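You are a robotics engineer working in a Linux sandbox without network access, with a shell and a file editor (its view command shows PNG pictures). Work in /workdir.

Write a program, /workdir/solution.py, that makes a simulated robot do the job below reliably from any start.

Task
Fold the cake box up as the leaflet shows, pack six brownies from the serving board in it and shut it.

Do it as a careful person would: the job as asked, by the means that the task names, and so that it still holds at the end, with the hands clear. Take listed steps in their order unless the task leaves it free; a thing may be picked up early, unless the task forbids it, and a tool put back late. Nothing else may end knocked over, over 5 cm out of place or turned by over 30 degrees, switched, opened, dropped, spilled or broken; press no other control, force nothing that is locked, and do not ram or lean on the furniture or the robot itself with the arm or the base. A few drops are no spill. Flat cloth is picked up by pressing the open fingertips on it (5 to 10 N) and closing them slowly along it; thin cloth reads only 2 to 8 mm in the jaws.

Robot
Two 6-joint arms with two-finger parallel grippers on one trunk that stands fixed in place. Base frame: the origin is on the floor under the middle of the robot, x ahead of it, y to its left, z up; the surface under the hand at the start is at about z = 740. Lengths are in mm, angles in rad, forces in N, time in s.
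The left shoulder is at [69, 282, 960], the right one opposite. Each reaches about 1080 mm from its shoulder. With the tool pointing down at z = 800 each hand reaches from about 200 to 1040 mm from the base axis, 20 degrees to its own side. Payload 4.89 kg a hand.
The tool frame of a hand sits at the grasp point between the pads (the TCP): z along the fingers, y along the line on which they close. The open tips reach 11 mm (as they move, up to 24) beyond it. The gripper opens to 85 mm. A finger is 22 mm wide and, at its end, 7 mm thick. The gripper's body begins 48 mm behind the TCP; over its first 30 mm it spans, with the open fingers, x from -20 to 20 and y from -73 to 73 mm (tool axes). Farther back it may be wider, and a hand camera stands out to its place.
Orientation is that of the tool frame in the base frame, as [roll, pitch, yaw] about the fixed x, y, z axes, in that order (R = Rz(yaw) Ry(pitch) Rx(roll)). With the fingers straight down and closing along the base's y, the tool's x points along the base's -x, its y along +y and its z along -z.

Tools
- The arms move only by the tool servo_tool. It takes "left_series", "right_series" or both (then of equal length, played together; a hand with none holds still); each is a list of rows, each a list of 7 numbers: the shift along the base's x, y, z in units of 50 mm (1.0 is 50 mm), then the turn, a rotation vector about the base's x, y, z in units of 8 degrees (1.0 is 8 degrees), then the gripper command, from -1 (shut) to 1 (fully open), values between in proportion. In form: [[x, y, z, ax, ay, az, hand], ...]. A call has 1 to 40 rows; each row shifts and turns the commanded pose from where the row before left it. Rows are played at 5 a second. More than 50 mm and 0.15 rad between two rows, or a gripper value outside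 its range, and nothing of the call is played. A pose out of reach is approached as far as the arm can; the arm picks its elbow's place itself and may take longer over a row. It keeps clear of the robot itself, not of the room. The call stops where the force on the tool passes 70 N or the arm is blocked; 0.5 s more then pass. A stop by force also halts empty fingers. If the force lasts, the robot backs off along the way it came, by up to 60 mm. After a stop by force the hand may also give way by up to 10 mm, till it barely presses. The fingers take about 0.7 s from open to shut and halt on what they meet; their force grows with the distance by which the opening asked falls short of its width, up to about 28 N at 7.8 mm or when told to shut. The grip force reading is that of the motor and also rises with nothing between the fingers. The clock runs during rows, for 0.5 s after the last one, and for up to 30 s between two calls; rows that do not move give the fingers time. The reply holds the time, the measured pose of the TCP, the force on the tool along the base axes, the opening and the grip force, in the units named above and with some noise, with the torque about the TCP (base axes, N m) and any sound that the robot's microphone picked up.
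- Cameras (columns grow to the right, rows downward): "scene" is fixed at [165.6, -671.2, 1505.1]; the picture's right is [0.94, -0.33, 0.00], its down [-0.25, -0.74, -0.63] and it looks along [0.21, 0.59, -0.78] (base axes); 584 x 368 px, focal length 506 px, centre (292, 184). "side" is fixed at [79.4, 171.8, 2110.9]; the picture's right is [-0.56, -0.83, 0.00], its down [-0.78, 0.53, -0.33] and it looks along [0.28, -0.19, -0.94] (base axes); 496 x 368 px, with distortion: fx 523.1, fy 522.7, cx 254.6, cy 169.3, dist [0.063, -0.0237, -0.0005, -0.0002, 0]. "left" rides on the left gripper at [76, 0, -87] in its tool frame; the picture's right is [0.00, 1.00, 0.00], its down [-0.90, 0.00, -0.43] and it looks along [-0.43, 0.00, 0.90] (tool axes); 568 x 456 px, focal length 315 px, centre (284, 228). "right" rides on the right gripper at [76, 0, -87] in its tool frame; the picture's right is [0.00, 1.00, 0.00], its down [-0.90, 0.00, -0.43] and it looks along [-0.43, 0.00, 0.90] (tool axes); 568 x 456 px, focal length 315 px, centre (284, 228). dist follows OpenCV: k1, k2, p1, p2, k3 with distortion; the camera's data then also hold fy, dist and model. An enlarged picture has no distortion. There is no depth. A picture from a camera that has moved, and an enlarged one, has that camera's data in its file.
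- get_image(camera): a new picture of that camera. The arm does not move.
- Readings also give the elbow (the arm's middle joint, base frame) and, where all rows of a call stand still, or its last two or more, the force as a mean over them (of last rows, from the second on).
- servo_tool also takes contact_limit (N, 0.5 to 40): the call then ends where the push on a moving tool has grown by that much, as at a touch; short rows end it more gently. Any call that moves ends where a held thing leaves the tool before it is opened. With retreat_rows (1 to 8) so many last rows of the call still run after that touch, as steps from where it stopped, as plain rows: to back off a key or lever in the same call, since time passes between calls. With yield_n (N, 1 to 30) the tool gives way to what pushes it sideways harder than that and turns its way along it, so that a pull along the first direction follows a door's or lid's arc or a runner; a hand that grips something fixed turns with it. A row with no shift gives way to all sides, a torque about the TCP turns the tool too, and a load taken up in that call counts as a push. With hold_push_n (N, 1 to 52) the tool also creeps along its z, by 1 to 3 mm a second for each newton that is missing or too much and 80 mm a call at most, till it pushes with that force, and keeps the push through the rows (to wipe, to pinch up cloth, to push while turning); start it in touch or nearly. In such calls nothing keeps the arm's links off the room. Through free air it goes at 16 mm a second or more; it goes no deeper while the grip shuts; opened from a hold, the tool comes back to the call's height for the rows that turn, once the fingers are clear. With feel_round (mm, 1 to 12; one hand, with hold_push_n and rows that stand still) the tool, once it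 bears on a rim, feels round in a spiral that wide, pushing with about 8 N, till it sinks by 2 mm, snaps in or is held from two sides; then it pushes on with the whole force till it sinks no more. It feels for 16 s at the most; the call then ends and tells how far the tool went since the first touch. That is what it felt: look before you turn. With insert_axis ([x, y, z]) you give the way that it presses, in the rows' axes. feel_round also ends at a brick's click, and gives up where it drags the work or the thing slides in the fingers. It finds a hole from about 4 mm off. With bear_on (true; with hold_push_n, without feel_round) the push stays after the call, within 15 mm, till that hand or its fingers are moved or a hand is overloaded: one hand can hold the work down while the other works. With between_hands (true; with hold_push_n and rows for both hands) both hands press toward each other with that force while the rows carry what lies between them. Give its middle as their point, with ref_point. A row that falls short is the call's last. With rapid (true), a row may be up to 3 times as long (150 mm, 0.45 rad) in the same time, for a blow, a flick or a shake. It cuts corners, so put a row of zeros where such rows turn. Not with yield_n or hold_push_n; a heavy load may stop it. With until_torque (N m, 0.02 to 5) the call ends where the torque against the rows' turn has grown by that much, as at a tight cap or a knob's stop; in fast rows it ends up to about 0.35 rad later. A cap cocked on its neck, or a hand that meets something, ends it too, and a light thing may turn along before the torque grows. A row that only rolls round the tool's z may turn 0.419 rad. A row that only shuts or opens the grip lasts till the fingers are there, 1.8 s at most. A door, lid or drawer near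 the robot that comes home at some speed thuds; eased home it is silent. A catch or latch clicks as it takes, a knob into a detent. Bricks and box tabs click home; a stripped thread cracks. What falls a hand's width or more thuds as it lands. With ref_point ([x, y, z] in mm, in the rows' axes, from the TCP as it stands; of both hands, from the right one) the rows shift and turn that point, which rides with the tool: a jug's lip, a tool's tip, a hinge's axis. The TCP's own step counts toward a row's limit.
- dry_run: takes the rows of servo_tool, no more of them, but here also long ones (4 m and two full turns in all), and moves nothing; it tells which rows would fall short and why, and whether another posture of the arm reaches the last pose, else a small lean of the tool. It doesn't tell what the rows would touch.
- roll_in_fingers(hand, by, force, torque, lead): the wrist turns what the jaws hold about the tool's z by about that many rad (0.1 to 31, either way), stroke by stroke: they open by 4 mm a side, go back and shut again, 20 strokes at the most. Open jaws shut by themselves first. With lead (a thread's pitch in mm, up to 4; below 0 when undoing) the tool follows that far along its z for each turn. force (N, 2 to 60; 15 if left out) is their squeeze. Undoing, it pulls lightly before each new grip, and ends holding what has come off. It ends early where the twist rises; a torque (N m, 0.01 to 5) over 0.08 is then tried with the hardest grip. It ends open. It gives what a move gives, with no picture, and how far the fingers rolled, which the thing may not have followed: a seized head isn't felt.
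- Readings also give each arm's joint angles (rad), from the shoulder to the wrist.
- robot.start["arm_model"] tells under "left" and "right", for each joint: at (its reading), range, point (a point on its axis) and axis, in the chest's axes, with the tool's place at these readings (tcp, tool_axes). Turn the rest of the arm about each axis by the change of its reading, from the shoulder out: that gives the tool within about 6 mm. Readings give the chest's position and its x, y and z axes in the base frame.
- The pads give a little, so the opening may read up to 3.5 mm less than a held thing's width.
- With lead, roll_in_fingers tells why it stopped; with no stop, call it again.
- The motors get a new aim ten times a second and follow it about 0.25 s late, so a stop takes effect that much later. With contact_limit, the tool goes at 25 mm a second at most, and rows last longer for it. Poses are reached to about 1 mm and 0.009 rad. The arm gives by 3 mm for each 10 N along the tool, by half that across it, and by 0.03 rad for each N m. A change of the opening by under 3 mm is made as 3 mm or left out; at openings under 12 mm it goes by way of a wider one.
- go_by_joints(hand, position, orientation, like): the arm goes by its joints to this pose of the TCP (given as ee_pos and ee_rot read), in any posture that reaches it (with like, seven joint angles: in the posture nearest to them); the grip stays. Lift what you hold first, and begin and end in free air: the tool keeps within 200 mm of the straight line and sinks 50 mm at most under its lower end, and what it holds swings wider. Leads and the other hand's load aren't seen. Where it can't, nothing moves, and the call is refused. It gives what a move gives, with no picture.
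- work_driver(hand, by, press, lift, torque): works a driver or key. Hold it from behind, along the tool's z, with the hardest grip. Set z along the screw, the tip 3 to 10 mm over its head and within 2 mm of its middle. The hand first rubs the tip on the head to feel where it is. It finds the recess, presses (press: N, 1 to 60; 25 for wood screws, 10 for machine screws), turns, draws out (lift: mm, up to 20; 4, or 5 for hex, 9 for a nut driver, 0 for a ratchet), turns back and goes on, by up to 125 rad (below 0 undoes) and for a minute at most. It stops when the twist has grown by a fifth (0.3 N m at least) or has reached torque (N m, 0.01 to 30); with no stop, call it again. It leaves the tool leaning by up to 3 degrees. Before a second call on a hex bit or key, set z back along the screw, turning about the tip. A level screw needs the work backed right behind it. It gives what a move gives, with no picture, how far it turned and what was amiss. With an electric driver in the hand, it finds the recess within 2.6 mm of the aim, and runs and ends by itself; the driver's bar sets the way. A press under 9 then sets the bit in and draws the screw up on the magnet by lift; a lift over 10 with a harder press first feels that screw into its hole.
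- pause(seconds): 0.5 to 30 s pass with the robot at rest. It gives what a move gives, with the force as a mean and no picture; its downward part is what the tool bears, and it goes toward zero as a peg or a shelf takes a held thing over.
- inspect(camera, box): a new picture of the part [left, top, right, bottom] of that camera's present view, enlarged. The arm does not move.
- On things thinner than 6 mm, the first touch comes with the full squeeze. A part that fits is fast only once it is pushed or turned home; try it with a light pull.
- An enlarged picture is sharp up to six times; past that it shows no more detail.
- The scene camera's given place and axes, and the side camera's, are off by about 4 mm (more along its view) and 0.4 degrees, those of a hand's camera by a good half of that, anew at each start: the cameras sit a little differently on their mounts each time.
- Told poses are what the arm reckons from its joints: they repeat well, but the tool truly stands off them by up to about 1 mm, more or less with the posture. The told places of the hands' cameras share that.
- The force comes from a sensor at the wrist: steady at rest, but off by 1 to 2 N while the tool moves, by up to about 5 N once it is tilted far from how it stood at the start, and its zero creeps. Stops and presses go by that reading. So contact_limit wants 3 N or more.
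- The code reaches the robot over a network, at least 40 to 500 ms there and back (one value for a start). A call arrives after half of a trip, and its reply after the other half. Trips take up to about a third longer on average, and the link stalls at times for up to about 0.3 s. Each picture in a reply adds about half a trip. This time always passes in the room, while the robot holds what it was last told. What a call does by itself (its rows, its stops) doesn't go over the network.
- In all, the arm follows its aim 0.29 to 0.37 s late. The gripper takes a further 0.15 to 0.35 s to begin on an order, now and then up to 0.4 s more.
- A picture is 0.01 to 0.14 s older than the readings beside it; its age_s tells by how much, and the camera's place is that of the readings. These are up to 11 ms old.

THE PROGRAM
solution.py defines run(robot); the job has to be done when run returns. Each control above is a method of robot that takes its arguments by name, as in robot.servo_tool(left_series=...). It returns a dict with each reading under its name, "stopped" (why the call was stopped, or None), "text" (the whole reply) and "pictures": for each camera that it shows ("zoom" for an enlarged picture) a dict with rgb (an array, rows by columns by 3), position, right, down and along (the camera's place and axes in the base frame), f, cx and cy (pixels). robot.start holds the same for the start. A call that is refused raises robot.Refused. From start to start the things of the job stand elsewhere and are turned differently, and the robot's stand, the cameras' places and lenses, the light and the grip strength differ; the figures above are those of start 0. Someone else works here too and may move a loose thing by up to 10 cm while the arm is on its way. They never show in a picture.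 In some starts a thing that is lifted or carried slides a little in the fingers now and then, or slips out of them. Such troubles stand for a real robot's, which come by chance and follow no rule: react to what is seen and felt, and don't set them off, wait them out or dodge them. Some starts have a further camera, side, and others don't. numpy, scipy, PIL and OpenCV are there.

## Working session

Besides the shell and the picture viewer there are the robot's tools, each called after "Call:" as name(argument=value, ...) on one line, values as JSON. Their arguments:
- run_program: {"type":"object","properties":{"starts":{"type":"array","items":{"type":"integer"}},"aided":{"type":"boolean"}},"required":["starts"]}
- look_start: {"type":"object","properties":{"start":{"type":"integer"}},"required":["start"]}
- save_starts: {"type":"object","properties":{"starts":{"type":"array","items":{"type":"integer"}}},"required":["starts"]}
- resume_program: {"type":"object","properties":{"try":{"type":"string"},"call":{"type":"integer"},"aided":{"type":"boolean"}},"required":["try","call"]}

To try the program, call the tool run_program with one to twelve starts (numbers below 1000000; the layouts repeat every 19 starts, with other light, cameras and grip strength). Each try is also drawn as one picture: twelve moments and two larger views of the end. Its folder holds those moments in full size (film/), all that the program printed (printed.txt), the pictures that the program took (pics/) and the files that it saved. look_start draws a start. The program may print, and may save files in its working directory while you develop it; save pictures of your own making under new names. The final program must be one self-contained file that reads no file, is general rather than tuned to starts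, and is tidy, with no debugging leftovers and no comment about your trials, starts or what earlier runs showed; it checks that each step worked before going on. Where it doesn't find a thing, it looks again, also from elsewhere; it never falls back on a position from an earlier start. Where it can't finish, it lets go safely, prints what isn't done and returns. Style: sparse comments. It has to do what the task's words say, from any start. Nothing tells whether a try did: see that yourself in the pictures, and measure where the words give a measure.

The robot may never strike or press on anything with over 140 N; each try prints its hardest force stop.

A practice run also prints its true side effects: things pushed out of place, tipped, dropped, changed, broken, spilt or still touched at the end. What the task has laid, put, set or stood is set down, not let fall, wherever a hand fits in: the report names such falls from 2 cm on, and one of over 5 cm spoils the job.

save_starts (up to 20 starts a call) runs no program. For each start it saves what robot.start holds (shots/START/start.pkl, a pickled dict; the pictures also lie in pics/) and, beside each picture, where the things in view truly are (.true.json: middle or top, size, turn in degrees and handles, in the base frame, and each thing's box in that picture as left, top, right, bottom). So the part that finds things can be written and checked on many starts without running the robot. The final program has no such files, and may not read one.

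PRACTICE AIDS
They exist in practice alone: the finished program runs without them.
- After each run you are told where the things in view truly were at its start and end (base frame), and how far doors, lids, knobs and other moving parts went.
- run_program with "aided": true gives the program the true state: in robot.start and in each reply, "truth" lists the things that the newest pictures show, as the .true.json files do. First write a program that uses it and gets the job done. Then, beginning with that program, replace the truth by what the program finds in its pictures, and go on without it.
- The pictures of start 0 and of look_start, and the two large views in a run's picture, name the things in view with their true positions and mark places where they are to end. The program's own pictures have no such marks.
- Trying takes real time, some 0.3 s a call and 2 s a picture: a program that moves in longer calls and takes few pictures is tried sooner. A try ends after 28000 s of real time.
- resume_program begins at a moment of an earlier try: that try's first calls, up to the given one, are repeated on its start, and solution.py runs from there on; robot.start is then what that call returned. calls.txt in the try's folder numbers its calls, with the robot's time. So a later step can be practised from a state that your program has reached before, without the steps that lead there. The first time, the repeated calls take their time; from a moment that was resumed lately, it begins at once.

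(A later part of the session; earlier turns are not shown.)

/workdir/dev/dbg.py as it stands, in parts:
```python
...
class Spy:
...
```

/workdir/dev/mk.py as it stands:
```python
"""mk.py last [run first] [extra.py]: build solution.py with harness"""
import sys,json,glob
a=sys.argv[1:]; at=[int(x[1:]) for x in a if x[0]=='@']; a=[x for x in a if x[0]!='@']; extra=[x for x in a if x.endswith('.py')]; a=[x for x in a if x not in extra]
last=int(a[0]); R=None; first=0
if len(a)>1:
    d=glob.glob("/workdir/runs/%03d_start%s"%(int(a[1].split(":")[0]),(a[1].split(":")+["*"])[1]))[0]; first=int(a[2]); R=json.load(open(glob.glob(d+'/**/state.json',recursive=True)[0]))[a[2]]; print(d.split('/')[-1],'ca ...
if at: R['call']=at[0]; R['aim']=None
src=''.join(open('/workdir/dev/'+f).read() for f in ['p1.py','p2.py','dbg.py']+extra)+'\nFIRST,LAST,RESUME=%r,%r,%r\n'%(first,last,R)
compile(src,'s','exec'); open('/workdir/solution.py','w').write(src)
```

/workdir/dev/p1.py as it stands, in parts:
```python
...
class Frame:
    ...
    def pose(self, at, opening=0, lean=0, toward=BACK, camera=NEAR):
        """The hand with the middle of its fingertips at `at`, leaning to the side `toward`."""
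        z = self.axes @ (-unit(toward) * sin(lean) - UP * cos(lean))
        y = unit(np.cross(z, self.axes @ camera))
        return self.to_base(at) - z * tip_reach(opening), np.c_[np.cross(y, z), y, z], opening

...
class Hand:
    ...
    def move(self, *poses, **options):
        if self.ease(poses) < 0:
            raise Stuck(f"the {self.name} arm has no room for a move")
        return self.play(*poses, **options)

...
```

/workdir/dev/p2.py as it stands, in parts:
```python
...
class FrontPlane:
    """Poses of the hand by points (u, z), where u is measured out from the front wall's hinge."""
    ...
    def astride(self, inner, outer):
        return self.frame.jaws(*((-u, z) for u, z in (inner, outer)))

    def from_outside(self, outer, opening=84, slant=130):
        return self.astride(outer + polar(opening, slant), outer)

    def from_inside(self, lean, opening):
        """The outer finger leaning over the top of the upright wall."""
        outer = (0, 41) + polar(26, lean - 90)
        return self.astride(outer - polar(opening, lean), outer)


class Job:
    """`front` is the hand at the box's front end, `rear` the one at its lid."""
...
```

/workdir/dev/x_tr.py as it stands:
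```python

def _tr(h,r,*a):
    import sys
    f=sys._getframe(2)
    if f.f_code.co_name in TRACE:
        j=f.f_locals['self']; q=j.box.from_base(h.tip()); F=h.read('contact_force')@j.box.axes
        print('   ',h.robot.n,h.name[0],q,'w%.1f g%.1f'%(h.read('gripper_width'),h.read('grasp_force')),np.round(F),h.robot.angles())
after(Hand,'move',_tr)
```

```bash
cd /workdir/runs; cut -c1-170 087_start45/log.txt | awk '/DONE 1/{f=1} f'; echo; cut -c1-170 087_start47/log.txt | awk '/DONE 1/{f=1} f'
```

```text
DONE 1 the sides call 77 t200 Lbe=-10 Lfe=-10 Ls=84 Rbe=-31 Rs=90
  loc 84 l [-1.5 -2. ] 0.1 f42 Lfe=-10 Ls=84 Rfe=-31 Rs=90
  earcheck 1 1 0.00 0.04
  earcheck -1 1 0.28 0.09
  ear 87 Lfe=-10 Ls=84 Rbe=80 Rfe=-31 Rs=84
  ear 90 Lbe=83 Lfe=-10 Ls=80 Rfe=-31 Rs=84
  loc 92 l [-1.3 -2.6] 0.1 f52 Lbe=83 Lfe=-10 Ls=80 Rfe=-31 Rs=84
  earcheck -1 1 0.00 0.40
  earcheck 1 1 0.00 0.63
  loc 100 r [-1.2 -0.4] -0.2 f19 Lbe=83 Ls=80 Rbe=80 Rs=84
  earcheck 1 -1 0.00 0.05
  earcheck -1 -1 0.31 0.18
  ear 105 Lbe=83 Lfe=83 Ls=85 Rbe=80 Rs=84
  boxmove 107 [566.  -8.] [580.   7.]
  ear 110 Lbe=83 Ls=85 Rbe=80 Rfe=51 Rs=90
  loc 112 r [-1.1  0.6] -0.4 f31 Lbe=83 Lfe=83 Ls=85 Rbe=80 Rs=90
  earcheck 1 -1 0.00 1.90
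  earcheck -1 -1 0.00 0.10
DONE 2 the ears call 112 t298 Lbe=83 Lfe=83 Ls=85 Rbe=80 Rs=90
    119 r [ -39.8 -148.4   39.7] w84.4 g0.0 [ 0. -1. -0.] inw=17 Lbe=83 Rbe=80 Rfe=51 Rs=87 wtop=3
    120 r [-39.6 -94.3  46.2] w85.2 g3.0 [-0. -6. -3.] fw=24 inw=17 Lbe=83 Rbe=80 Rfe=54 Rs=75 wtop=6
    121 r [ -38.9 -110.6   31.4] w20.0 g1.8 [-1. -1. -5.] fw=39 inw=17 Lbe=83 Ls=85 Rbe=80 Rfe=62 wtop=4
    122 r [ -38.2 -117.2   24.9] w3.2 g22.0 [ 1. -3. -0.] fw=38 inw=3 Lbe=83 Ls=85 Rbe=80 Rfe=61
    123 r [ -38.3 -127.4    6.6] w4.0 g22.6 [ 3. -3.  7.] fw=6 inw=16 Lbe=83 Rbe=80 Rfe=51 Rs=72 wtop=70
    124 r [ -36.9 -125.5   20.2] w7.6 g26.1 [  8. -17.  40.] fw=22 inw=31 Lbe=83 Lfe=83 Rbe=80 Rfe=62 wtop=68
    125 r [ -37.7 -115.    33.5] w3.2 g22.2 [ 2.  1. -3.] fw=46 inw=11 Lbe=83 Rbe=80 Rfe=69 Rs=71 wtop=43
    126 r [ -36.3 -114.3   37.1] w50.4 g0.4 [4. 0. 3.] fw=25 inw=16 Lbe=83 Rbe=80 Rfe=96 Rs=69 wtop=40
    127 r [ -37.6 -113.4  100.2] w64.4 g0.1 [ 0. -1. -0.] inw=16 Lbe=83 Ls=84 Rbe=80 Rfe=53 Rs=72 wtop=40
    128 r [   1.7 -138.5   84.4] w84.4 g0.1 [-0. -1. -0.] fw=25 inw=16 Lbe=83 Ls=84 Rbe=80 Rs=72 wtop=40
    129 r [  2.5 -63.9  58.7] w85.2 g2.5 [-0. -6. -5.] fw=80 inw=16 Lbe=83 Lfe=88 Rbe=80 Rfe=85 wtop=37
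    130 r [  2.6 -78.2  36.9] w47.2 g24.0 [ -0. -12.   3.] fw=68 inw=32 Lbe=83 Lfe=85 Rbe=80 Rfe=82 wtop=55
    131 r [  2.8 -77.1  33.7] w44.8 g23.9 [ -0. -11.  10.] fw=70 inw=50 Lbe=83 Lfe=85 Rbe=80 Rfe=83 wtop=46
    132 r [  2.6 -76.   29.2] w40.4 g23.7 [ 2. -9. 16.] fw=74 inw=79 Lbe=83 Lfe=86 Rbe=80 Rfe=85 wtop=25
    133 r [  2.6 -73.8  22.9] w38.4 g23.6 [ 2. -1. 20.] fw=88 inw=95 Lbe=83 Lfe=89 Rbe=80 Rfe=99 wtop=14
    134 r [  2.2 -80.1  18.2] w37.6 g26.4 [ 1.  2. 11.] fw=85 inw=102 Lbe=83 Lfe=89 Rbe=80 Rfe=89 wtop=25
    135 r [  2.3 -80.5  17.8] w37.6 g27.0 [1. 9. 8.] fw=85 inw=102 Lbe=83 Lfe=89 Rbe=80 Rfe=89 wtop=25
    136 r [  2.1 -81.6  17. ] w37.6 g26.0 [ 2. 14.  4.] fw=85 inw=102 Lbe=83 Lfe=88 Rbe=80 Rfe=88 wtop=25
    137 r [  2.1 -83.5  17.4] w37.6 g25.4 [-1. 17.  1.] fw=84 inw=102 Lbe=83 Lfe=88 Rbe=80 Rfe=88 wtop=25
    138 r [  2.2 -85.1  17.2] w37.6 g26.7 [-0. 19.  0.] fw=84 inw=102 Lbe=83 Lfe=88 Rbe=80 Rfe=88 wtop=25
    139 r [  2.2 -84.9  21.3] w37.6 g26.5 [-2.  2.  2.] fw=74 inw=101 Lbe=83 Lfe=87 Rbe=80 Rfe=87 wtop=18
    140 r [  2.6 -83.9  70.3] w38.0 g27.0 [ -3.   7. -14.] bw=16 fw=50 inw=98 Lbe=83 Lfe=83 Rbe=80 Rfe=83 wtop=22
    141 r [  2.8 -83.4  71.1] w38.0 g26.7 [ -4.   4. -12.] bw=16 fw=50 inw=98 Lbe=83 Lfe=82 Rbe=80 Rfe=82 wtop=22
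    142 r [  2.7 -83.8  31.6] w38.0 g26.7 [-1. -1. -9.] bw=3 fw=73 inw=95 Lbe=83 Lfe=86 Rbe=80 Rfe=86 wtop=15
  STOP 143 stopped in row 4 (left hand): the force on the tool passed its limit at 70 N (the readings are from after the 
FAIL Stuck('the right hand was stopped: stopped in row 4 (left hand): the force on the tool passed its limit at 70 N (the readings are from after the stop); the commanded

DONE 1 the sides call 77 t235 Lbe=-15 Ls=87 Rbe=-27 Rfe=-27 Rs=89
  loc 84 r [-1.7 -2.2] -0.3 f42 Lfe=-15 Ls=87 Rfe=-27 Rs=89
  earcheck 1 1 0.00 0.04
  earcheck -1 1 0.84 0.06
  ear 87 Lbe=82 Lfe=-15 Ls=82 Rfe=-27 Rs=89
  ear 90 Lfe=-15 Ls=82 Rbe=85 Rfe=-27 Rs=84
  loc 92 r [-1.8 -2. ] -0.2 f52 Lfe=-15 Ls=82 Rbe=85 Rfe=-27 Rs=84
  earcheck -1 1 0.00 0.82
  earcheck 1 1 0.00 0.08
  ear 95 Lfe=-15 Ls=82 Rbe=89 Rfe=-27 Rs=83
  loc 97 r [-1.7 -1.9] -0.2 f52 Lfe=-15 Ls=82 Rbe=89 Rfe=-27 Rs=83
  earcheck 1 1 0.00 0.05
  ear 100 Lfe=-15 Ls=82 Rbe=91 Rfe=-27 Rs=83
  loc 102 r [-1.7 -1.9] -0.2 f52 Lfe=-15 Ls=82 Rbe=91 Rfe=-27 Rs=83
  earcheck 1 1 0.00 0.05
FAIL Stuck('an ear did not turn in') call 102 Lfe=-15 Ls=82 Rbe=91 Rfe=-27 Rs=83 [('fold_ears', 800)]
```

```bash
cd /workdir/runs; for r in 087_start39 087_start40 087_start41 087_start43 087_start44 087_start46 084_start29 084_start30 084_start31 084_start32 084_start35 084_start37; do echo == $r; cut -c1-150 $r/log.txt | awk '/DONE 2/{f=1} /DONE 3/{f=0} f' | sed -E 's/ (L|R)(be|fe|s)=[-0-9]+//g; s/ bw=[-0-9]+//' | awk '/ w6[34]\./&&!d{d=1;n=6} n>0{print;n--}' | sed -n '1p;3,6p'; done; grep boxmove 08[47]*/log.txt
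```

```text
== 087_start39
    134 r [ -37.6 -112.8  100.4] w64.4 g0.0 [-0.  0. -1.] inw=13 wtop=45
    136 r [  2.5 -62.7  58.2] w85.1 g2.2 [-1. -6. -6.] fw=83 inw=13 wtop=45
    137 r [  2.6 -76.9  37.7] w47.2 g20.1 [ -1. -12.   4.] fw=71 inw=28 wtop=65
    138 r [  2.5 -76.8  32.7] w43.9 g24.7 [  0. -13.   8.] fw=69 inw=36 wtop=70
    139 r [  2.6 -75.1  26.1] w41.2 g22.6 [ 0. -5.  4.] fw=73 inw=42 wtop=76
== 087_start40
    129 l [   0.6 -111.4  101.5] w64.8 g0.1 [-1. -0. -1.] fw=26 inw=1 wtop=56
    131 l [  1.1 -61.8  59.4] w85.0 g2.7 [-2. -6. -3.] fw=85 inw=1 wtop=56
    132 l [  1.  -76.8  38.8] w47.5 g24.6 [  2. -11.   3.] fw=70 inw=5 wtop=83
    133 l [  1.2 -76.4  34.9] w45.7 g25.5 [  0. -10.   7.] fw=69 inw=11 wtop=88
    134 l [  1.3 -75.   28.9] w43.2 g24.7 [ 3. -6. 10.] fw=72 inw=21 wtop=91
== 087_start41
    127 l [   1.3 -111.2  100.4] w64.5 g0.0 [ 0. -0. -0.] fw=26 inw=1 wtop=55
    129 l [  1.8 -62.8  58.9] w85.2 g3.1 [-4. -7. -0.] fw=82 inw=1 wtop=55
    130 l [  2.  -76.9  37.5] w47.5 g21.9 [ -5. -12.   3.] fw=69 inw=4 wtop=83
    131 l [  2.  -77.1  33.7] w45.5 g21.5 [ -2. -10.  11.] fw=68 inw=12 wtop=87
    132 l [  1.7 -74.9  28. ] w44.0 g22.6 [-0. -5. 12.] fw=72 inw=14 wtop=95
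== 087_start43
    136 l [   0.3 -112.   100.5] w64.0 g0.1 [-0. -0. -1.] fw=25 inw=3 wtop=54
    138 l [  0.8 -63.7  60. ] w85.3 g3.4 [-2. -5.  0.] fw=78 inw=3 wtop=54
    139 l [  0.5 -77.1  37.9] w47.2 g23.0 [ -1. -10.   3.] fw=68 inw=7 wtop=83
    140 l [  0.4 -77.1  34.2] w45.2 g23.4 [ 0. -7.  9.] fw=66 inw=13 wtop=88
    141 l [  0.8 -75.8  29.3] w44.0 g19.5 [ 1. -4. 12.] fw=69 inw=18 wtop=93
== 087_start44
    136 l [  -0.3 -109.6  100.4] w64.7 g0.1 [ 0. -1. -0.] fw=26 inw=2 wtop=55
    138 l [ -0.4 -59.9  58.3] w85.3 g3.0 [ 1. -4. -2.] fw=84 inw=2 wtop=55
    139 l [ -0.3 -75.2  37.2] w47.3 g31.7 [  1. -14.   5.] fw=69 inw=7 wtop=84
    140 l [ -0.6 -74.4  33.4] w45.2 g31.4 [  3. -12.  13.] fw=69 inw=16 wtop=86
    141 l [ -0.7 -73.1  28.5] w43.2 g32.1 [ 2. -9. 13.] fw=72 inw=23 wtop=90
== 087_start46
    127 l [  -0.2 -110.3  100.5] w64.8 g0.0 [ 0. -0.  0.] fw=27 inw=1 wtop=55
    129 l [ -0.5 -61.   58.4] w85.1 g3.6 [-0. -5. -6.] fw=86 inw=1 wtop=54
    130 l [ -0.2 -76.7  37.7] w47.7 g28.8 [  2. -12.   2.] fw=70 inw=5 wtop=82
    131 l [ -0.4 -76.4  33.6] w45.6 g28.3 [  0. -10.   6.] fw=69 inw=13 wtop=86
    132 l [ -0.6 -74.5  28.2] w43.5 g29.3 [ 5. -5. 10.] fw=72 inw=15 wtop=94
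== 084_start29
    136 r [  -0.9 -109.1  101. ] w64.8 g0.0 [ 0. -0. -0.] fw=26 inw=5 wtop=52
    138 r [ -1.5 -59.3  59. ] w85.2 g2.6 [ 1. -5. -2.] fw=83 inw=5 wtop=52
    139 r [ -0.9 -73.8  38. ] w47.5 g23.7 [  1. -13.   7.] fw=70 inw=9 wtop=80
    140 r [ -1.1 -73.1  34.3] w45.6 g24.4 [  0. -11.  12.] fw=70 inw=14 wtop=86
    141 r [ -1.1 -71.8  28.6] w43.2 g24.0 [ 1. -6. 11.] fw=72 inw=20 wtop=91
== 084_start30
    140 l [  -0.  -110.1  100.1] w64.0 g0.0 [-0.  0.  0.] fw=26 inw=2 wtop=57
    142 l [ -0.1 -59.8  57.7] w85.1 g3.2 [ -3. -10.  -2.] fw=86 inw=2 wtop=57
    143 l [ -0.3 -75.   36.5] w47.4 g32.8 [ -0. -18.   5.] fw=70 inw=8 wtop=84
    144 l [ -0.2 -75.   32.5] w44.8 g30.9 [  0. -14.  13.] fw=68 inw=15 wtop=90
    145 l [ -0.4 -73.3  27.9] w42.2 g30.4 [ 1. -9. 15.] fw=72 inw=31 wtop=84
== 084_start31
    138 l [   1.7 -109.8  101.1] w64.4 g0.1 [ 1. -1.  0.] fw=26 inw=1 wtop=56
    140 l [  1.4 -60.9  59.4] w85.3 g3.2 [-0. -7. -3.] fw=84 inw=1 wtop=56
    141 l [  1.4 -75.8  38.3] w47.6 g22.4 [ -0. -11.   4.] fw=71 inw=4 wtop=84
    142 l [  1.  -75.9  34.3] w45.2 g21.7 [ 2. -9.  9.] fw=69 inw=10 wtop=90
    143 l [  1.2 -74.9  29.6] w43.5 g22.8 [ 2. -7. 11.] fw=71 inw=21 wtop=91
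== 084_start32
    136 l [  41.9 -110.6  100.4] w64.0 g0.1 [-0.  1. -0.] inw=1 wtop=56
    138 l [  2.1 -62.   58.5] w84.8 g3.7 [-1. -5. -2.] fw=84 inw=1 wtop=55
    139 l [  1.7 -78.   36.5] w46.8 g36.8 [ -2. -13.   2.] fw=66 inw=8 wtop=86
    140 l [  1.9 -77.6  32.9] w44.4 g36.6 [  1. -11.   6.] fw=66 inw=15 wtop=90
    141 l [  1.7 -75.1  29.3] w43.6 g33.4 [ 2. -5. 14.] fw=71 inw=20 wtop=92
== 084_start35
    136 r [  -0.7 -110.1  100.7] w64.0 g0.1 [-0. -1.  0.] fw=25 inw=4 wtop=54
    138 r [ -0.3 -58.9  58.8] w85.0 g2.4 [ 0. -6. -2.] fw=83 inw=4 wtop=54
    139 r [ -0.3 -72.8  38.2] w47.9 g20.5 [ -1. -12.   9.] fw=71 inw=7 wtop=80
    140 r [ -0.5 -71.6  34. ] w45.8 g21.2 [  0. -10.  11.] fw=71 inw=15 wtop=83
    141 r [ -0.4 -71.   27.2] w42.7 g20.4 [-1. -7.  9.] fw=72 inw=23 wtop=90
== 084_start37
    137 l [  39.9 -111.1  100.5] w64.4 g0.1 [-0. -0. -1.] inw=1 wtop=54
    139 l [ -0.3 -61.4  58.6] w85.1 g1.9 [ 1. -3. -3.] fw=86 inw=1 wtop=54
    140 l [ -0.4 -75.4  37.5] w48.4 g21.7 [ 3. -9.  3.] fw=72 inw=4 wtop=81
    141 l [ -0.3 -76.   33.7] w46.1 g20.7 [ 3. -7.  6.] fw=70 inw=10 wtop=87
    142 l [ -0.7 -74.7  28.2] w43.9 g21.5 [ 1. -3.  9.] fw=72 inw=13 wtop=96
084_start29/log.txt:  boxmove 48 [618. 172.] [526.  87.]
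084_start29/log.txt:  boxmove 163 [528.  88.] [590. 148.]
084_start29/log.txt:  boxmove 165 [591. 148.] [540.  99.]
084_start29/log.txt:  boxmove 167 [540.  99.] [528.  88.]
084_start30/log.txt:  boxmove 61 [ 425. -106.] [456.  -5.]
084_start30/log.txt:  boxmove 167 [456.  -6.] [463. -93.]
084_start30/log.txt:  boxmove 169 [463. -93.] [458. -22.]
084_start31/log.txt:  boxmove 50 [531. -14.] [656. 106.]
084_start31/log.txt:  boxmove 165 [658. 108.] [601.  42.]
084_start31/log.txt:  boxmove 167 [601.  42.] [648.  96.]
084_start32/log.txt:  boxmove 48 [741. 199.] [722. 163.]
084_start32/log.txt:  boxmove 163 [723. 165.] [668.  98.]
084_start32/log.txt:  boxmove 165 [668.  98.] [713. 153.]
084_start35/log.txt:  boxmove 48 [672. 213.] [598. 125.]
084_start35/log.txt:  boxmove 163 [599. 127.] [659. 187.]
084_start35/log.txt:  boxmove 165 [659. 187.] [610. 137.]
084_start35/log.txt:  boxmove 167 [610. 137.] [599. 127.]
084_start37/log.txt:  boxmove 48 [721. 200.] [651. 163.]
084_start37/log.txt:  boxmove 164 [652. 166.] [591. 104.]
084_start37/log.txt:  boxmove 166 [591. 104.] [641. 155.]
087_start38/log.txt:  boxmove 57 [373. -55.] [352.  57.]
087_start39/log.txt:  boxmove 48 [568.  19.] [592.  50.]
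087_start39/log.txt:  boxmove 107 [595.  51.] [608.  66.]
087_start39/log.txt:  boxmove 161 [602.  61.] [656. 130.]
087_start39/log.txt:  boxmove 163 [656. 130.] [613.  74.]
087_start39/log.txt:  boxmove 204 [611.  71.] [602.  61.]
087_start40/log.txt:  boxmove 50 [569.  34.] [651.  94.]
087_start40/log.txt:  boxmove 156 [652.  95.] [589.  35.]
087_start40/log.txt:  boxmove 158 [589.  35.] [641.  85.]
087_start41/log.txt:  boxmove 48 [662. 134.] [646. 104.]
087_start41/log.txt:  boxmove 154 [647. 105.] [584.  45.]
087_start41/log.txt:  boxmove 156 [584.  45.] [636.  95.]
087_start43/log.txt:  boxmove 48 [697. 188.] [637. 124.]
087_start43/log.txt:  boxmove 163 [638. 126.] [579.  62.]
087_start43/log.txt:  boxmove 165 [579.  62.] [627. 114.]
087_start44/log.txt:  boxmove 48 [416.  46.] [456. -10.]
087_start44/log.txt:  boxmove 179 [457. -10.] [465. -97.]
087_start44/log.txt:  boxmove 181 [465. -97.] [458. -26.]
087_start45/log.txt:  boxmove 48 [605.  62.] [565.  -8.]
087_start45/log.txt:  boxmove 107 [566.  -8.] [580.   7.]
087_start46/log.txt:  boxmove 48 [619.  30.] [681.  79.]
087_start46/log.txt:  boxmove 154 [681.  80.] [619.  18.]
087_start46/log.txt:  boxmove 156 [619.  18.] [670.  69.]
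087_start47/log.txt:  boxmove 48 [502.   1.] [658.  90.]
```

```bash
cd /workdir/runs; cut -c1-170 087_start40/log.txt | awk '/DONE 4/{f=1} /DONE 5/{print;f=0} /DONE 6/{f=1} f' | sed -E 's/ (L|R)(be|fe|s)=[-0-9]+//g' | head -50
```

```text
DONE 4 the back wall call 162 t469 fw=89 inw=95 wtop=84
  loc 169 r [-1.3  0.4] 0.3 f42 bw=35 Rlidwg=1
  panel 178 True bw=35 Llidwg=93 Rlidwg=1
  panel 187 True bw=34 Llidwg=93 Rlidwg=93
  panel 196 True bw=34 Llidwg=93 lidflap=46 Rlidwg=93
DONE 5 the lid's wings and flap call 202 t586 bw=32 lid=-1 Rlidwg=93 wtop=84
DONE 6 packing call 285 t747 fw=89 inw=95 wtop=84
    291 r [  2.1 314.   40.2] w0.0 g20.2 [-1.  1.  0.] fw=89 inw=88 lidflap=46 wtop=91
    293 r [  1.9  97.2 186.2] w0.0 g20.0 [-1.  1.  0.] fw=89 inw=88 lid=6 lidflap=46 Rlidwg=93 wtop=91
    294 r [  1.7  27.  153.6] w0.0 g19.4 [-1.  1.  1.] fw=89 inw=88 lid=28 lidflap=46 Rlidwg=93 wtop=91
    295 r [ 1.6 71.6 49. ] w82.8 g1.3 [-1.  1.  2.] bw=91 fw=89 inw=87 lid=56 lidflap=46 wtop=92
    296 l [  -1.9 -137.7  119.1] w0.0 g21.0 [ 0. -0. -2.] bw=91 Llidwg=93 lid=57 lidflap=46 Rlidwg=93
    297 l [  -2.  -137.6  119.2] w0.0 g20.6 [ 0. -0. -2.] bw=91 Llidwg=93 lid=57 lidflap=46 Rlidwg=93
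    298 r [ 1.3 60.9 43.8] w68.8 g0.1 [-1.  2.  1.] bw=91 Llidwg=93 lid=66 lidflap=46 Rlidwg=93
    299 l [ -0.1 -55.2 104.8] w46.8 g0.1 [0. 0. 0.] bw=91 Llidwg=93 lid=65 lidflap=46 Rlidwg=93 wtop=92
    300 l [  0.3 -60.5  88.2] w43.9 g0.8 [ 0. -0.  1.] bw=88 fw=89 inw=87 lid=72 lidflap=47 wtop=92
    301 l [  0.3 -57.6  82. ] w38.9 g0.1 [ 0. -1.  0.] bw=85 fw=89 inw=87 lid=80 lidflap=50 wtop=92
    302 l [  0.8 -52.5  78. ] w29.2 g0.1 [-0.  0.  0.] bw=89 fw=89 inw=87 lid=81 lidflap=47 wtop=92
    303 l [  0.5 -55.5  65.8] w29.2 g0.0 [-0. -1.  0.] bw=91 fw=89 inw=87 lid=85 lidflap=46 wtop=92
    304 l [  0. -58.  57.] w29.9 g0.0 [ 1. -2.  4.] bw=89 fw=89 inw=87 lid=88 lidflap=22 wtop=92
    305 l [  0.9 -73.8  60.2] w60.8 g0.2 [ 0.  0. -0.] bw=88 fw=89 inw=87 lid=83 lidflap=40 wtop=92
    306 l [  0.5 -75.1  43.4] w61.6 g5.3 [ 2.  1. 15.] bw=88 fw=89 inw=87 lidflap=20 wtop=92
  STOP 307 stopped in row 4 (left hand): the held thing left the tool; the commanded pose is now the measured one
    308 l [ -0.1 -75.5  79. ] w60.1 g0.1 [ 0.  0. -0.] bw=85 fw=89 inw=87 lid=78 lidflap=35 wtop=92
    309 r [ 2.  67.6 43.7] w79.6 g0.0 [-1.  0.  1.] bw=85 fw=89 inw=87 lid=78 lidflap=35 wtop=92
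    310 r [  1.8  67.7 124.2] w79.6 g0.1 [-1. -0.  0.] bw=85 fw=89 inw=87 lid=78 lidflap=35 wtop=92
  shut? False 0.77
  loc 315 l [-0.8  0.7] 0.4 f31 inw=87 Llidwg=93 lid=53 lidflap=36 Rlidwg=93 wtop=92
    321 r [  2.6 314.   40. ] w0.0 g19.5 [-1.  0.  0.] fw=89 inw=87 lid=53 wtop=92
    323 r [  2.8  97.3 185.8] w0.0 g19.4 [-1.  1.  0.] fw=89 inw=87 lid=53 lidflap=36 Rlidwg=93 wtop=92
    324 r [  2.   27.4 153.1] w0.0 g19.4 [-1.  1.  0.] fw=89 inw=87 lid=63 lidflap=36 Rlidwg=93 wtop=92
    325 r [ 1.  72.3 65.7] w85.7 g8.7 [-0.  8. 30.] bw=74 fw=89 inw=84 lid=64 wtop=94
    326 l [   0.5 -137.5  118.9] w0.0 g20.9 [ 0. -1. -2.] bw=81 Llidwg=93 lid=68 lidflap=36 Rlidwg=93 wtop=94
    327 l [   0.6 -137.4  118.8] w0.0 g20.7 [ 0. -0. -1.] bw=81 Llidwg=93 lid=68 lidflap=36 Rlidwg=93 wtop=94
    328 r [ 1.9 61.5 44.5] w68.8 g0.3 [-1.  2.  0.] bw=84 Llidwg=93 lid=74 lidflap=36 Rlidwg=92
    329 l [ -0.  -55.3 105.2] w46.8 g0.1 [-0.  1.  0.] bw=84 Llidwg=93 lid=74 lidflap=36 Rlidwg=92 wtop=94
    330 l [ -0.3 -60.1  89. ] w46.8 g0.4 [-0.  1.  1.] bw=84 fw=89 inw=84 lid=76 lidflap=42 wtop=94
    331 l [  0.  -58.1  82. ] w38.5 g0.4 [ 0. -0.  0.] bw=85 fw=89 inw=84 lid=80 lidflap=48 wtop=94
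    332 l [ -0.1 -52.9  78.3] w28.8 g0.0 [ 0. -0. -0.] bw=87 fw=89 inw=84 lid=83 lidflap=45 wtop=94
    333 l [ -0.1 -55.2  65.6] w28.8 g0.2 [ 1. -0. -0.] bw=88 fw=89 inw=84 lid=87 lidflap=45 wtop=94
    334 l [ -0.5 -57.3  57. ] w29.2 g0.1 [ 0. -2.  4.] bw=88 fw=89 inw=84 lid=90 lidflap=18 wtop=94
    335 l [  0.  -73.5  61. ] w60.8 g0.0 [ 0. -0.  1.] bw=88 fw=89 inw=84 lid=83 lidflap=37 wtop=94
    336 l [ -0.1 -74.5  40.8] w61.6 g2.4 [1. 1. 7.] bw=87 fw=89 inw=84 lid=92 lidflap=-1 wtop=94
    337 l [ -0.1 -75.   79.5] w60.8 g0.1 [ 0.  1. -0.] bw=87 fw=89 inw=84 lid=76 lidflap=17 wtop=94
    338 r [ 1.4 68.  44.2] w79.6 g0.0 [-1.  0.  0.] bw=86 fw=89 inw=84 lid=77 lidflap=17 wtop=94
    339 r [  1.7  68.4 123.8] w79.6 g0.0 [-1.  0. -1.] bw=86 fw=89 inw=84 lid=77 lidflap=17 wtop=94
  shut? False 0.81
  loc 344 l [-1.9  0.2] 0.4 f27 inw=84 Llidwg=93 lid=55 lidflap=18 Rlidwg=92 wtop=94
    350 r [  2.1 314.7  39.8] w0.0 g22.1 [-1. -0.  1.] fw=89 inw=84 lid=55 wtop=94
    352 r [  2.   97.3 186.2] w0.0 g20.9 [-1.  0. -0.] fw=89 inw=84 lid=55 lidflap=18 Rlidwg=92 wtop=95
```

```bash
cd /workdir/dev; cat > x_exp.py <<'EOF'
TRACE=['roll_front']
VERBOSE=True
_ang=Spy.angles
Spy.angles=lambda s:re.sub(r' ?(bw|[LR]be|[LR]s)=[-0-9]+','',_ang(s))
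def roll_front(self):
    hand, plane = self.front, FrontPlane(self.box)
    hand.clicks=0
    hand.move(*map(plane.from_outside, ((48, 9), (30, 11), (18, 19), (1, 27))), plane.from_outside((0,33),84,124), step=5,rest=2)
    hand.move(plane.from_outside((0,33),42,124),step=3,rest=3)
    for inner, outer in (((-22, 55), (0, 31)), ((-24, 44), (0, 27)), ((-25, 33), (0, 22)),((-25,22),(0,19))):
        hand.move(plane.astride(inner, outer), step=3, rest=3)
    lean = 19
    hand.move(plane.from_inside(8, 31), step=1, rest=3)
    for opening in (30, 25, 20, 15, 10):
        hand.move(plane.from_inside(lean, opening), step=1, rest=3)
    hand.move(plane.from_inside(lean, 24), plane.pose(-3.5, 19, 0, 30), step=1, rest=3)
    hand.move(plane.pose(-3.5, 70, 0, 30), step=15)
    hand.move(plane.pose(-5, 70), rest=4)
    hand.move(plane.pose(-5, 30), step=3, contact_limit=20)
    hand.move(plane.pose(-5, 90), step=15)
Job.roll_front=roll_front
EOF
python mk.py 3 87:38 3 @146 x_tr.py x_exp.py; sed -n '/DONE 2/,/DONE 3/p' ../runs/087_start41/log.txt | sed -E 's/ (L|R)(be|s)=[-0-9]+//g; s/ bw=[-0-9]+//' | cut -c1-130
```

```text
087_start38 call 121
DONE 2 the ears call 112 t312 Lfe=82 Rfe=81
    119 l [   0.6 -148.3   39.2] w84.8 g0.0 [-4. -2.  0.] inw=1 Lfe=82 Rfe=81 wtop=16
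    120 l [  1.  -94.3  46.3] w85.2 g1.7 [-5. -9. -0.] fw=23 inw=2 Lfe=82 Rfe=81 wtop=18
    121 l [   1.7 -110.5   31.2] w20.0 g1.3 [-5. -3. -3.] fw=38 inw=1 Lfe=82 Rfe=81 wtop=16
    122 l [   1.2 -116.2   24.5] w3.2 g18.7 [-3. -4.  1.] fw=38 inw=-2 Lfe=82 Rfe=81 wtop=4
    123 l [   1.2 -126.     6.2] w3.2 g18.2 [ 1. -0.  7.] fw=7 inw=4 Lfe=82 Rfe=81 wtop=79
    124 l [   1.  -124.8   11.4] w3.5 g18.2 [ 2. -1. 11.] fw=11 inw=12 Lfe=82 Rfe=81 wtop=104
    125 l [   1.3 -113.3   32.1] w2.8 g18.7 [ 2.  2. -3.] fw=47 inw=1 Lfe=82 Rfe=81 wtop=52
    126 l [   1.4 -112.9   35.2] w50.5 g0.1 [0. 0. 0.] fw=26 inw=1 Lfe=82 Rfe=81 wtop=55
    127 l [   1.3 -111.2  100.4] w64.5 g0.0 [ 0. -0. -0.] fw=26 inw=1 wtop=55
    128 l [   1.7 -137.6   84.4] w84.0 g0.1 [-3. -2.  0.] fw=26 inw=1 Rfe=81 wtop=55
    129 l [  1.8 -62.8  58.9] w85.2 g3.1 [-4. -7. -0.] fw=82 inw=1 Lfe=88 Rfe=88 wtop=55
    130 l [  2.  -76.9  37.5] w47.5 g21.9 [ -5. -12.   3.] fw=69 inw=4 Lfe=85 Rfe=86 wtop=83
    131 l [  2.  -77.1  33.7] w45.5 g21.5 [ -2. -10.  11.] fw=68 inw=12 Lfe=86 Rfe=86 wtop=87
    132 l [  1.7 -74.9  28. ] w44.0 g22.6 [-0. -5. 12.] fw=72 inw=14 Lfe=91 Rfe=90 wtop=95
    133 l [  1.8 -76.2  15.8] w36.5 g12.9 [ 2. -1.  5.] fw=85 inw=82 Lfe=89 Rfe=89 wtop=58
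    134 l [  1.7 -80.6  13.2] w34.8 g11.7 [2. 0. 5.] fw=87 inw=90 Lfe=89 Rfe=89 wtop=62
    135 l [  1.8 -82.8  11.3] w30.8 g12.3 [-1.  3.  1.] fw=88 inw=107 Lfe=89 Rfe=89 wtop=50
  STOP 136 stopped in row 6 (left hand): the held thing left the tool; the commanded pose is now the measured one
    136 l [  3.  -86.5  13.9] w20.8 g1.6 [-1. -1.  2.] fw=89 inw=104 Lfe=90 Rfe=90 wtop=70
    137 l [  1.9 -87.7  14.3] w17.2 g5.0 [7. 1. 3.] fw=91 inw=108 Lfe=90 Rfe=90 wtop=72
    138 l [  1.6 -87.6  14.1] w16.5 g21.2 [5. 6. 2.] fw=91 inw=109 Lfe=90 Rfe=90 wtop=71
    139 l [ -1.4 -82.8  19.7] w30.5 g0.0 [-0.  0.  1.] fw=89 inw=100 Lfe=90 Rfe=90 wtop=78
    140 l [ -0.6 -83.1  70.6] w30.5 g0.1 [-0. -1.  0.] fw=89 inw=100 Lfe=90 Rfe=90 wtop=78
    141 l [ -0.8 -81.8  70.5] w0.0 g18.2 [-0. -0.  1.] fw=89 inw=100 Lfe=90 Rfe=90 wtop=78
   142 heard: click, click
    142 l [ -1.1 -81.4  42. ] w0.0 g18.8 [ 1. -0.  3.] fw=89 inw=96 Lfe=90 Rfe=90 wtop=83
    143 l [  0.4 -81.   88.8] w0.0 g18.5 [-0. -0. -0.] fw=89 inw=96 wtop=83
DONE 3 the front wall call 144 t419 fw=89 inw=96 Rfe=90 wtop=83
```

Call:
resume_program(try="087_start38", call=146, aided=true)

```text
start 38: the program ran to its end; ended at 480 s after 18 calls; force stops 0; side effects: brownie box is still touched; picture: runs/088_start38/film.png
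truly, at the start (base frame, mm): cake box middle [374.0, -56.0, 742.0], turned 175.0 degrees; brownie middle [551.0, 113.0, 759.0], turned -96.0 degrees; cake box inside top [373.0, -57.0, 743.0], turned 175.0 degrees; brownie middle [552.0, 41.0, 759.0], turned -91.0 degrees; brownie middle [551.0, 185.0, 759.0], turned -89.0 degrees; brownie middle [545.0, -175.0, 759.0], turned -90.0 degrees; brownie middle [544.0, -31.0, 759.0], turned -87.0 degrees; brownie middle [544.0, -103.0, 759.0], turned -94.0 degrees; snowman head middle [553.0, 413.0, 767.0], turned -90.0 degrees; fir tree middle [649.0, 438.0, 790.0], turned -90.0 degrees; fence panel middle [605.0, 438.0, 766.0], turned -90.0 degrees; leaflet middle [737.0, -6.0, 873.0], turned -89.0 degrees; snowman body middle [553.0, 463.0, 766.0], turned -90.0 degrees; cake box left lid wing middle [446.0, -273.0, 741.0], turned to 0.0 degrees (shut 90.0, open 0.0); cake box left front ear middle [484.0, 42.0, 742.0], turned to -0.0 degrees (shut 90.0, open 0.0); candy stick middle [553.0, 511.0, 776.0], turned -90.0 degrees
truly, at the end (base frame, mm): cake box middle [353.0, 58.0, 741.0], turned 179.0 degrees; brownie middle [551.0, 113.0, 759.0], turned -96.0 degrees; cake box inside top [353.0, 56.0, 743.0], turned 179.0 degrees; brownie middle [552.0, 41.0, 759.0], turned -91.0 degrees; brownie middle [551.0, 185.0, 759.0], turned -89.0 degrees; brownie middle [545.0, -175.0, 759.0], turned -90.0 degrees; brownie middle [544.0, -31.0, 759.0], turned -87.0 degrees; brownie middle [544.0, -103.0, 759.0], turned -94.0 degrees; cake box back wall middle [351.0, -48.0, 742.0], turned to 0.7 degrees (shut 90.0, open 0.0); cake box left back ear middle [411.0, -29.0, 761.0], turned to 81.9 degrees (shut 90.0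, open 0.0); cake box right back ear middle [292.0, -28.0, 761.0], turned to 81.4 degrees (shut 90.0, open 0.0); cake box wall top middle [354.0, 142.0, 781.0], turned to 84.5 degrees (shut 90.0, open 0.0); cake box inner wall middle [354.0, 138.0, 762.0], turned to 94.4 degrees (shut 90.0, open 0.0); cake box front wall middle [354.0, 145.0, 761.0], turned to 89.2 degrees (shut 90.0, open 0.0); cake box left side middle [435.0, 57.0, 761.0], turned to 88.5 degrees (shut 90.0, open 0.0); cake box right side middle [271.0, 59.0, 761.0], turned to 88.5 degrees (shut 90.0, open 0.0)
truly, parts that move: cake box left lid wing turns from 90 (shut) to 0 (open) degrees: 0 at the start, 0 to 0 on the way, 0 at the end; cake box left front ear turns from 90 (shut) to 0 (open) degrees: -0 at the start, -33.1 to 155 on the way, 89.5 at the end; cake box inner wall turns from 90 (shut) to 0 (open) degrees: 0 at the start, -1.1 to 111 on the way, 94.4 at the end; cake box wall top turns from 90 (shut) to 0 (open) degrees: 0 at the start, 0 to 100.9 on the way, 84.5 at the end; cake box lid turns from 90 (shut) to 0 (open) degrees: 0.1 at the start, -0.4 to 0.2 on the way, -0.4 at the end; cake box lid flap turns from 90 (shut) to 0 (open) degrees: -0 at the start, -0 to -0 on the way, -0 at the end; cake box left back ear turns from 90 (shut) to 0 (open) degrees: 0 at the start, -33.1 to 157.9 on the way, 81.9 at the end; cake box back wall turns from 90 (shut) to 0 (open) degrees: -0.1 at the start, -0.3 to 0.9 on the way, 0.7 at the end
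    148 l [  0.1 -63.9  67.7] w84.5 g2.5 [-1. -1. -1.]  fw=85 inw=2 Lfe=88 Rfe=89 wtop=54
    149 l [  0.2 -75.3  51.5] w41.9 g1.1 [-1.  0.  3.] fw=87 inw=2 Lfe=90 Rfe=89 wtop=52
    150 l [  0.1 -76.3  44.1] w33.3 g0.4 [-1.  1.  3.] fw=86 inw=3 Lfe=90 Rfe=89 wtop=59
    151 l [  0.3 -75.2  36.9] w28.8 g2.1 [-1. -1.  2.] fw=87 inw=6 Lfe=94 Rfe=91 wtop=80
    152 l [ -0.  -73.6  30.3] w25.9 g1.5 [1. 0. 6.] fw=91 inw=11 Lfe=95 Rfe=95 wtop=97
    153 l [ -0.4 -72.6  23.6] w26.4 g1.9 [1. 1. 9.] fw=91 inw=31 Lfe=93 Rfe=93 wtop=99
    154 l [  0.2 -73.7  14.8] w32.3 g1.3 [1. 2. 3.] fw=90 inw=46 Lfe=90 Rfe=90 wtop=98
    155 l [ -0.1 -77.3  14.6] w32.0 g7.0 [3. 6. 7.] fw=90 inw=56 Lfe=90 Rfe=90 wtop=98
  STOP 156 stopped in row 6 (left hand): the held thing left the tool; the commanded pose is now the measured one
    156 l [  0.1 -81.4  13.3] w27.2 g6.7 [-2. -2.  1.] fw=89 inw=86 Lfe=89 Rfe=90 wtop=79
    157 l [  0.  -83.4  14. ] w21.6 g7.7 [-1.  4.  5.] fw=90 inw=102 Lfe=90 Rfe=90 wtop=70
    158 l [ -0.2 -85.5  14.3] w17.3 g10.8 [-1.  6.  2.] fw=90 inw=108 Lfe=90 Rfe=90 wtop=72
    159 l [ -0.1 -85.3  14.5] w16.0 g44.8 [ 1.  9. -2.]  fw=91 inw=111 Lfe=90 Rfe=90 wtop=69
    160 l [ -0.4 -82.7  19.2] w30.7 g0.0 [-0.  0.  0.]  fw=89 inw=103 Lfe=90 Rfe=90 wtop=76
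    161 l [  0.4 -82.8  70.8] w30.7 g0.1 [ 0. -0.  0.]  fw=89 inw=103 Lfe=90 Rfe=90 wtop=76
    162 l [ -0.1 -81.5  70.1] w0.0 g35.5 [-0. -0.  0.]  fw=89 inw=102 Lfe=90 Rfe=90 wtop=76
   163 heard: click, click
    163 l [ -0.2 -80.7  42.7] w0.0 g36.6 [0. 0. 2.]  fw=89 inw=94 Lfe=90 Rfe=90 wtop=84
    164 l [  0.9 -82.   89.7] w0.0 g35.8 [-0. -0.  0.]  fw=89 inw=94 wtop=84
LAST 3 the front wall call 164 t480  fw=89 inw=94 wtop=84
```

```bash
cd /workdir/runs; for r in 087_start39 087_start40 087_start41 087_start43 087_start44 087_start46 084_start29 084_start30 084_start31 084_start32 084_start35; do echo == $r; cut -c1-170 $r/log.txt | awk '/DONE 6/{f=1} f' | grep -v STOP| sed -E 's/ (L|R)(be|fe|s|lidwg)=[-0-9]+//g; s/ (fw|inw|wtop)=[-0-9]+//g' | sed -n '9,14p'; done; grep -c . /dev/null
```

```text
== 087_start39
    304 r [ -0.3 -55.6 104.3] w46.9 g0.0 [-0.  1.  1.] bw=91 lid=66 lidflap=51
    305 r [ -0.1 -61.   87.9] w43.9 g0.1 [0. 1. 1.] bw=90 lid=70 lidflap=51
    306 r [ -0.1 -58.7  81.9] w38.9 g1.3 [ 0. -3.  1.] bw=85 lid=78 lidflap=64
    307 r [ -0.  -55.4  78.8] w30.4 g2.9 [ 0. -6.  0.] bw=85 lid=78 lidflap=95
    308 r [ -0.4 -57.9  65.6] w30.0 g2.4 [ 2. -5.  0.] bw=85 lid=83 lidflap=97
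    309 r [  0.  -59.5  55.7] w30.0 g2.7 [ 1. -6. -1.] bw=86 lid=86 lidflap=96
== 087_start40
    299 l [ -0.1 -55.2 104.8] w46.8 g0.1 [0. 0. 0.] bw=91 lid=65 lidflap=46
    300 l [  0.3 -60.5  88.2] w43.9 g0.8 [ 0. -0.  1.] bw=88 lid=72 lidflap=47
    301 l [  0.3 -57.6  82. ] w38.9 g0.1 [ 0. -1.  0.] bw=85 lid=80 lidflap=50
    302 l [  0.8 -52.5  78. ] w29.2 g0.1 [-0.  0.  0.] bw=89 lid=81 lidflap=47
    303 l [  0.5 -55.5  65.8] w29.2 g0.0 [-0. -1.  0.] bw=91 lid=85 lidflap=46
    304 l [  0. -58.  57.] w29.9 g0.0 [ 1. -2.  4.] bw=89 lid=88 lidflap=22
== 087_start41
    297 l [  0.2 -55.9 104.3] w46.8 g0.0 [-0. -0.  1.] bw=91 lid=65 lidflap=45
    298 l [ -0.3 -60.1  88. ] w44.0 g0.4 [-2. -2.  2.] bw=87 lid=73 lidflap=46
    299 l [ -0.1 -58.6  82.2] w39.2 g1.5 [-2. -3.  2.] bw=85 lid=78 lidflap=58
    300 l [ -0.1 -54.9  78.2] w30.5 g2.5 [-3. -7.  2.] bw=85 lid=78 lidflap=92
    301 l [ -0.1 -57.9  65.1] w30.5 g2.1 [-4. -7.  2.] bw=85 lid=83 lidflap=95
    302 l [ -0.1 -58.6  54.8] w30.5 g2.2 [-3. -7.  2.] bw=86 lid=86 lidflap=97
== 087_start43
    335 l [  0.2 -55.6 104.8] w46.8 g0.1 [-0.  1.  1.] bw=91 lid=66 lidflap=47
    336 l [ -0.1 -60.5  87.7] w44.4 g0.9 [-1. -1.  2.] bw=88 lid=72 lidflap=50
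    337 l [ -0.  -58.5  82.8] w39.6 g1.5 [-1. -3.  2.] bw=84 lid=77 lidflap=68
    338 l [ -0.2 -55.6  79.3] w30.4 g2.8 [-0. -4.  2.] bw=85 lid=78 lidflap=97
    339 l [ -0.3 -56.7  66.3] w30.4 g2.9 [-1. -5.  2.] bw=85 lid=82 lidflap=100
    340 l [ -0.5 -57.9  56.1] w30.4 g1.4 [-1. -5.  2.] bw=86 lid=86 lidflap=102
== 087_start44
    334 l [ -0.2 -56.3 105.5] w47.6 g0.2 [ 1. -1.  1.] bw=91 lid=66 lidflap=50
    335 l [ -0.4 -61.7  88.1] w44.7 g0.2 [ 1. -1.  0.] bw=90 lid=70 lidflap=51
    336 l [ -0.4 -59.   82.3] w39.3 g1.6 [ 1. -4.  1.] bw=85 lid=77 lidflap=67
    337 l [ -0.3 -54.9  78.1] w29.6 g2.6 [ 2. -5.  2.] bw=85 lid=78 lidflap=103
    338 l [ -0.1 -57.2  65.9] w29.6 g1.9 [ 1. -5.  1.] bw=85 lid=82 lidflap=106
    339 l [ -0.  -58.8  55.6] w29.1 g2.0 [ 1. -5.  1.] bw=86 lid=86 lidflap=106
== 087_start46
    297 l [ -0.2 -56.5 105. ] w47.1 g0.1 [-0.  0.  0.] bw=91 lid=68 lidflap=46
    298 l [ -0.3 -61.4  88.6] w44.5 g0.3 [-0. -0.  1.] bw=90 lid=70 lidflap=47
    299 l [ -0.2 -59.4  81.8] w39.1 g0.9 [ 0. -1.  1.] bw=85 lid=79 lidflap=53
    300 l [ -0.6 -56.2  78.7] w30.0 g4.2 [-0. -7.  2.] bw=85 lid=80 lidflap=80
    301 l [ -0.7 -59.2  68.8] w29.6 g1.6 [-1. -7.  5.] bw=86 lid=84 lidflap=80
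    302 l [ -0.3 -59.7  55.7] w29.6 g2.2 [-1. -5. -0.] bw=86 lid=85 lidflap=93
== 084_start29
    309 r [ -0.1 -55.9 105.1] w47.3 g0.0 [ 0. -0.  1.] bw=91 lid=65 lidflap=49
    310 r [ -0.1 -60.6  88.8] w44.4 g0.9 [ 1. -1.  2.] bw=88 lid=72 lidflap=51
    311 r [  0.2 -58.5  82.8] w39.6 g1.8 [-0. -3.  1.] bw=84 lid=78 lidflap=64
    312 r [ -0.2 -54.3  79. ] w29.5 g2.4 [ 2. -5.  2.] bw=85 lid=78 lidflap=100
    313 r [  0.3 -56.8  66.4] w29.5 g1.8 [ 1. -5.  2.] bw=85 lid=82 lidflap=102
    314 r [  0.3 -58.5  56.5] w29.5 g1.5 [ 1. -5.  1.] bw=86 lid=86 lidflap=102
== 084_start30
    311 l [ -0.4 -55.9 105.4] w47.4 g0.1 [ 1.  2. -0.] bw=91 lid=64 lidflap=48
    312 l [ -0.1 -61.1  88.8] w44.2 g0.5 [1. 0. 1.] bw=88 lid=72 lidflap=50
    313 l [ -0.3 -59.2  82.2] w38.7 g0.8 [-0. -2.  2.] bw=85 lid=78 lidflap=61
    314 l [ -0.1 -55.1  78.3] w30.1 g2.8 [-2. -7.  3.] bw=85 lid=78 lidflap=95
    315 l [  0.5 -57.   66.2] w29.4 g2.1 [-2. -7.  2.] bw=85 lid=82 lidflap=97
    316 l [  0.  -58.7  55.9] w29.4 g2.1 [-1. -6.  1.] bw=86 lid=86 lidflap=98
== 084_start31
    315 l [  0.1 -56.1 104.4] w46.3 g0.0 [ 0. -0.  0.] bw=91 lid=66 lidflap=47
    316 l [ -0.2 -61.1  87.9] w46.8 g0.2 [-0. -1.  1.] bw=90 lid=70 lidflap=48
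    317 l [ -0.1 -59.4  81.9] w38.8 g0.7 [ 0. -2.  0.] bw=84 lid=78 lidflap=66
    318 l [ -0.2 -55.6  78.7] w29.5 g1.9 [-0. -5.  2.] bw=85 lid=79 lidflap=96
    319 l [ -0.5 -58.   66.8] w29.5 g2.4 [-0. -7.  1.] bw=85 lid=83 lidflap=96
    320 l [ -0.  -59.7  56.2] w29.5 g2.1 [ 0. -7.  0.] bw=86 lid=86 lidflap=97
== 084_start32
    306 l [  1.2 -55.7 104.9] w47.6 g0.0 [-0.  0.  0.] bw=91 lid=65 lidflap=47
    307 l [  0.5 -60.9  88.7] w44.4 g0.1 [ 0. -0.  1.] bw=89 lid=72 lidflap=49
    308 l [  0.6 -59.2  82.8] w40.8 g1.3 [-1. -2.  2.] bw=85 lid=78 lidflap=61
    309 l [  0.4 -56.4  80.6] w29.2 g1.5 [ 0. -4.  2.] bw=85 lid=78 lidflap=93
    310 l [  0.2 -56.7  65.2] w29.6 g2.8 [ 0. -6.  2.] bw=85 lid=83 lidflap=101
    311 l [  0.2 -57.9  54.6] w29.2 g1.9 [-0. -4.  1.] bw=86 lid=86 lidflap=102
== 084_start35
    307 r [ -0.5 -54.9 104.8] w47.2 g0.1 [-0. -0.  1.] bw=91 lid=67 lidflap=50
    308 r [ -0.3 -59.8  88.5] w44.4 g0.4 [ 0. -1.  1.] bw=89 lid=70 lidflap=52
    309 r [ -0.4 -57.5  82.6] w39.5 g1.8 [ 0. -3.  3.] bw=85 lid=77 lidflap=70
    310 r [ -0.5 -54.9  78.9] w29.7 g2.1 [ 0. -4.  3.] bw=85 lid=78 lidflap=97
    311 r [  0.4 -55.9  65.6] w30.1 g2.8 [ 0. -6.  3.] bw=85 lid=82 lidflap=100
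    312 r [ -0.  -56.8  55.1] w29.7 g1.8 [ 1. -5.  3.] bw=86 lid=86 lidflap=101
0
```

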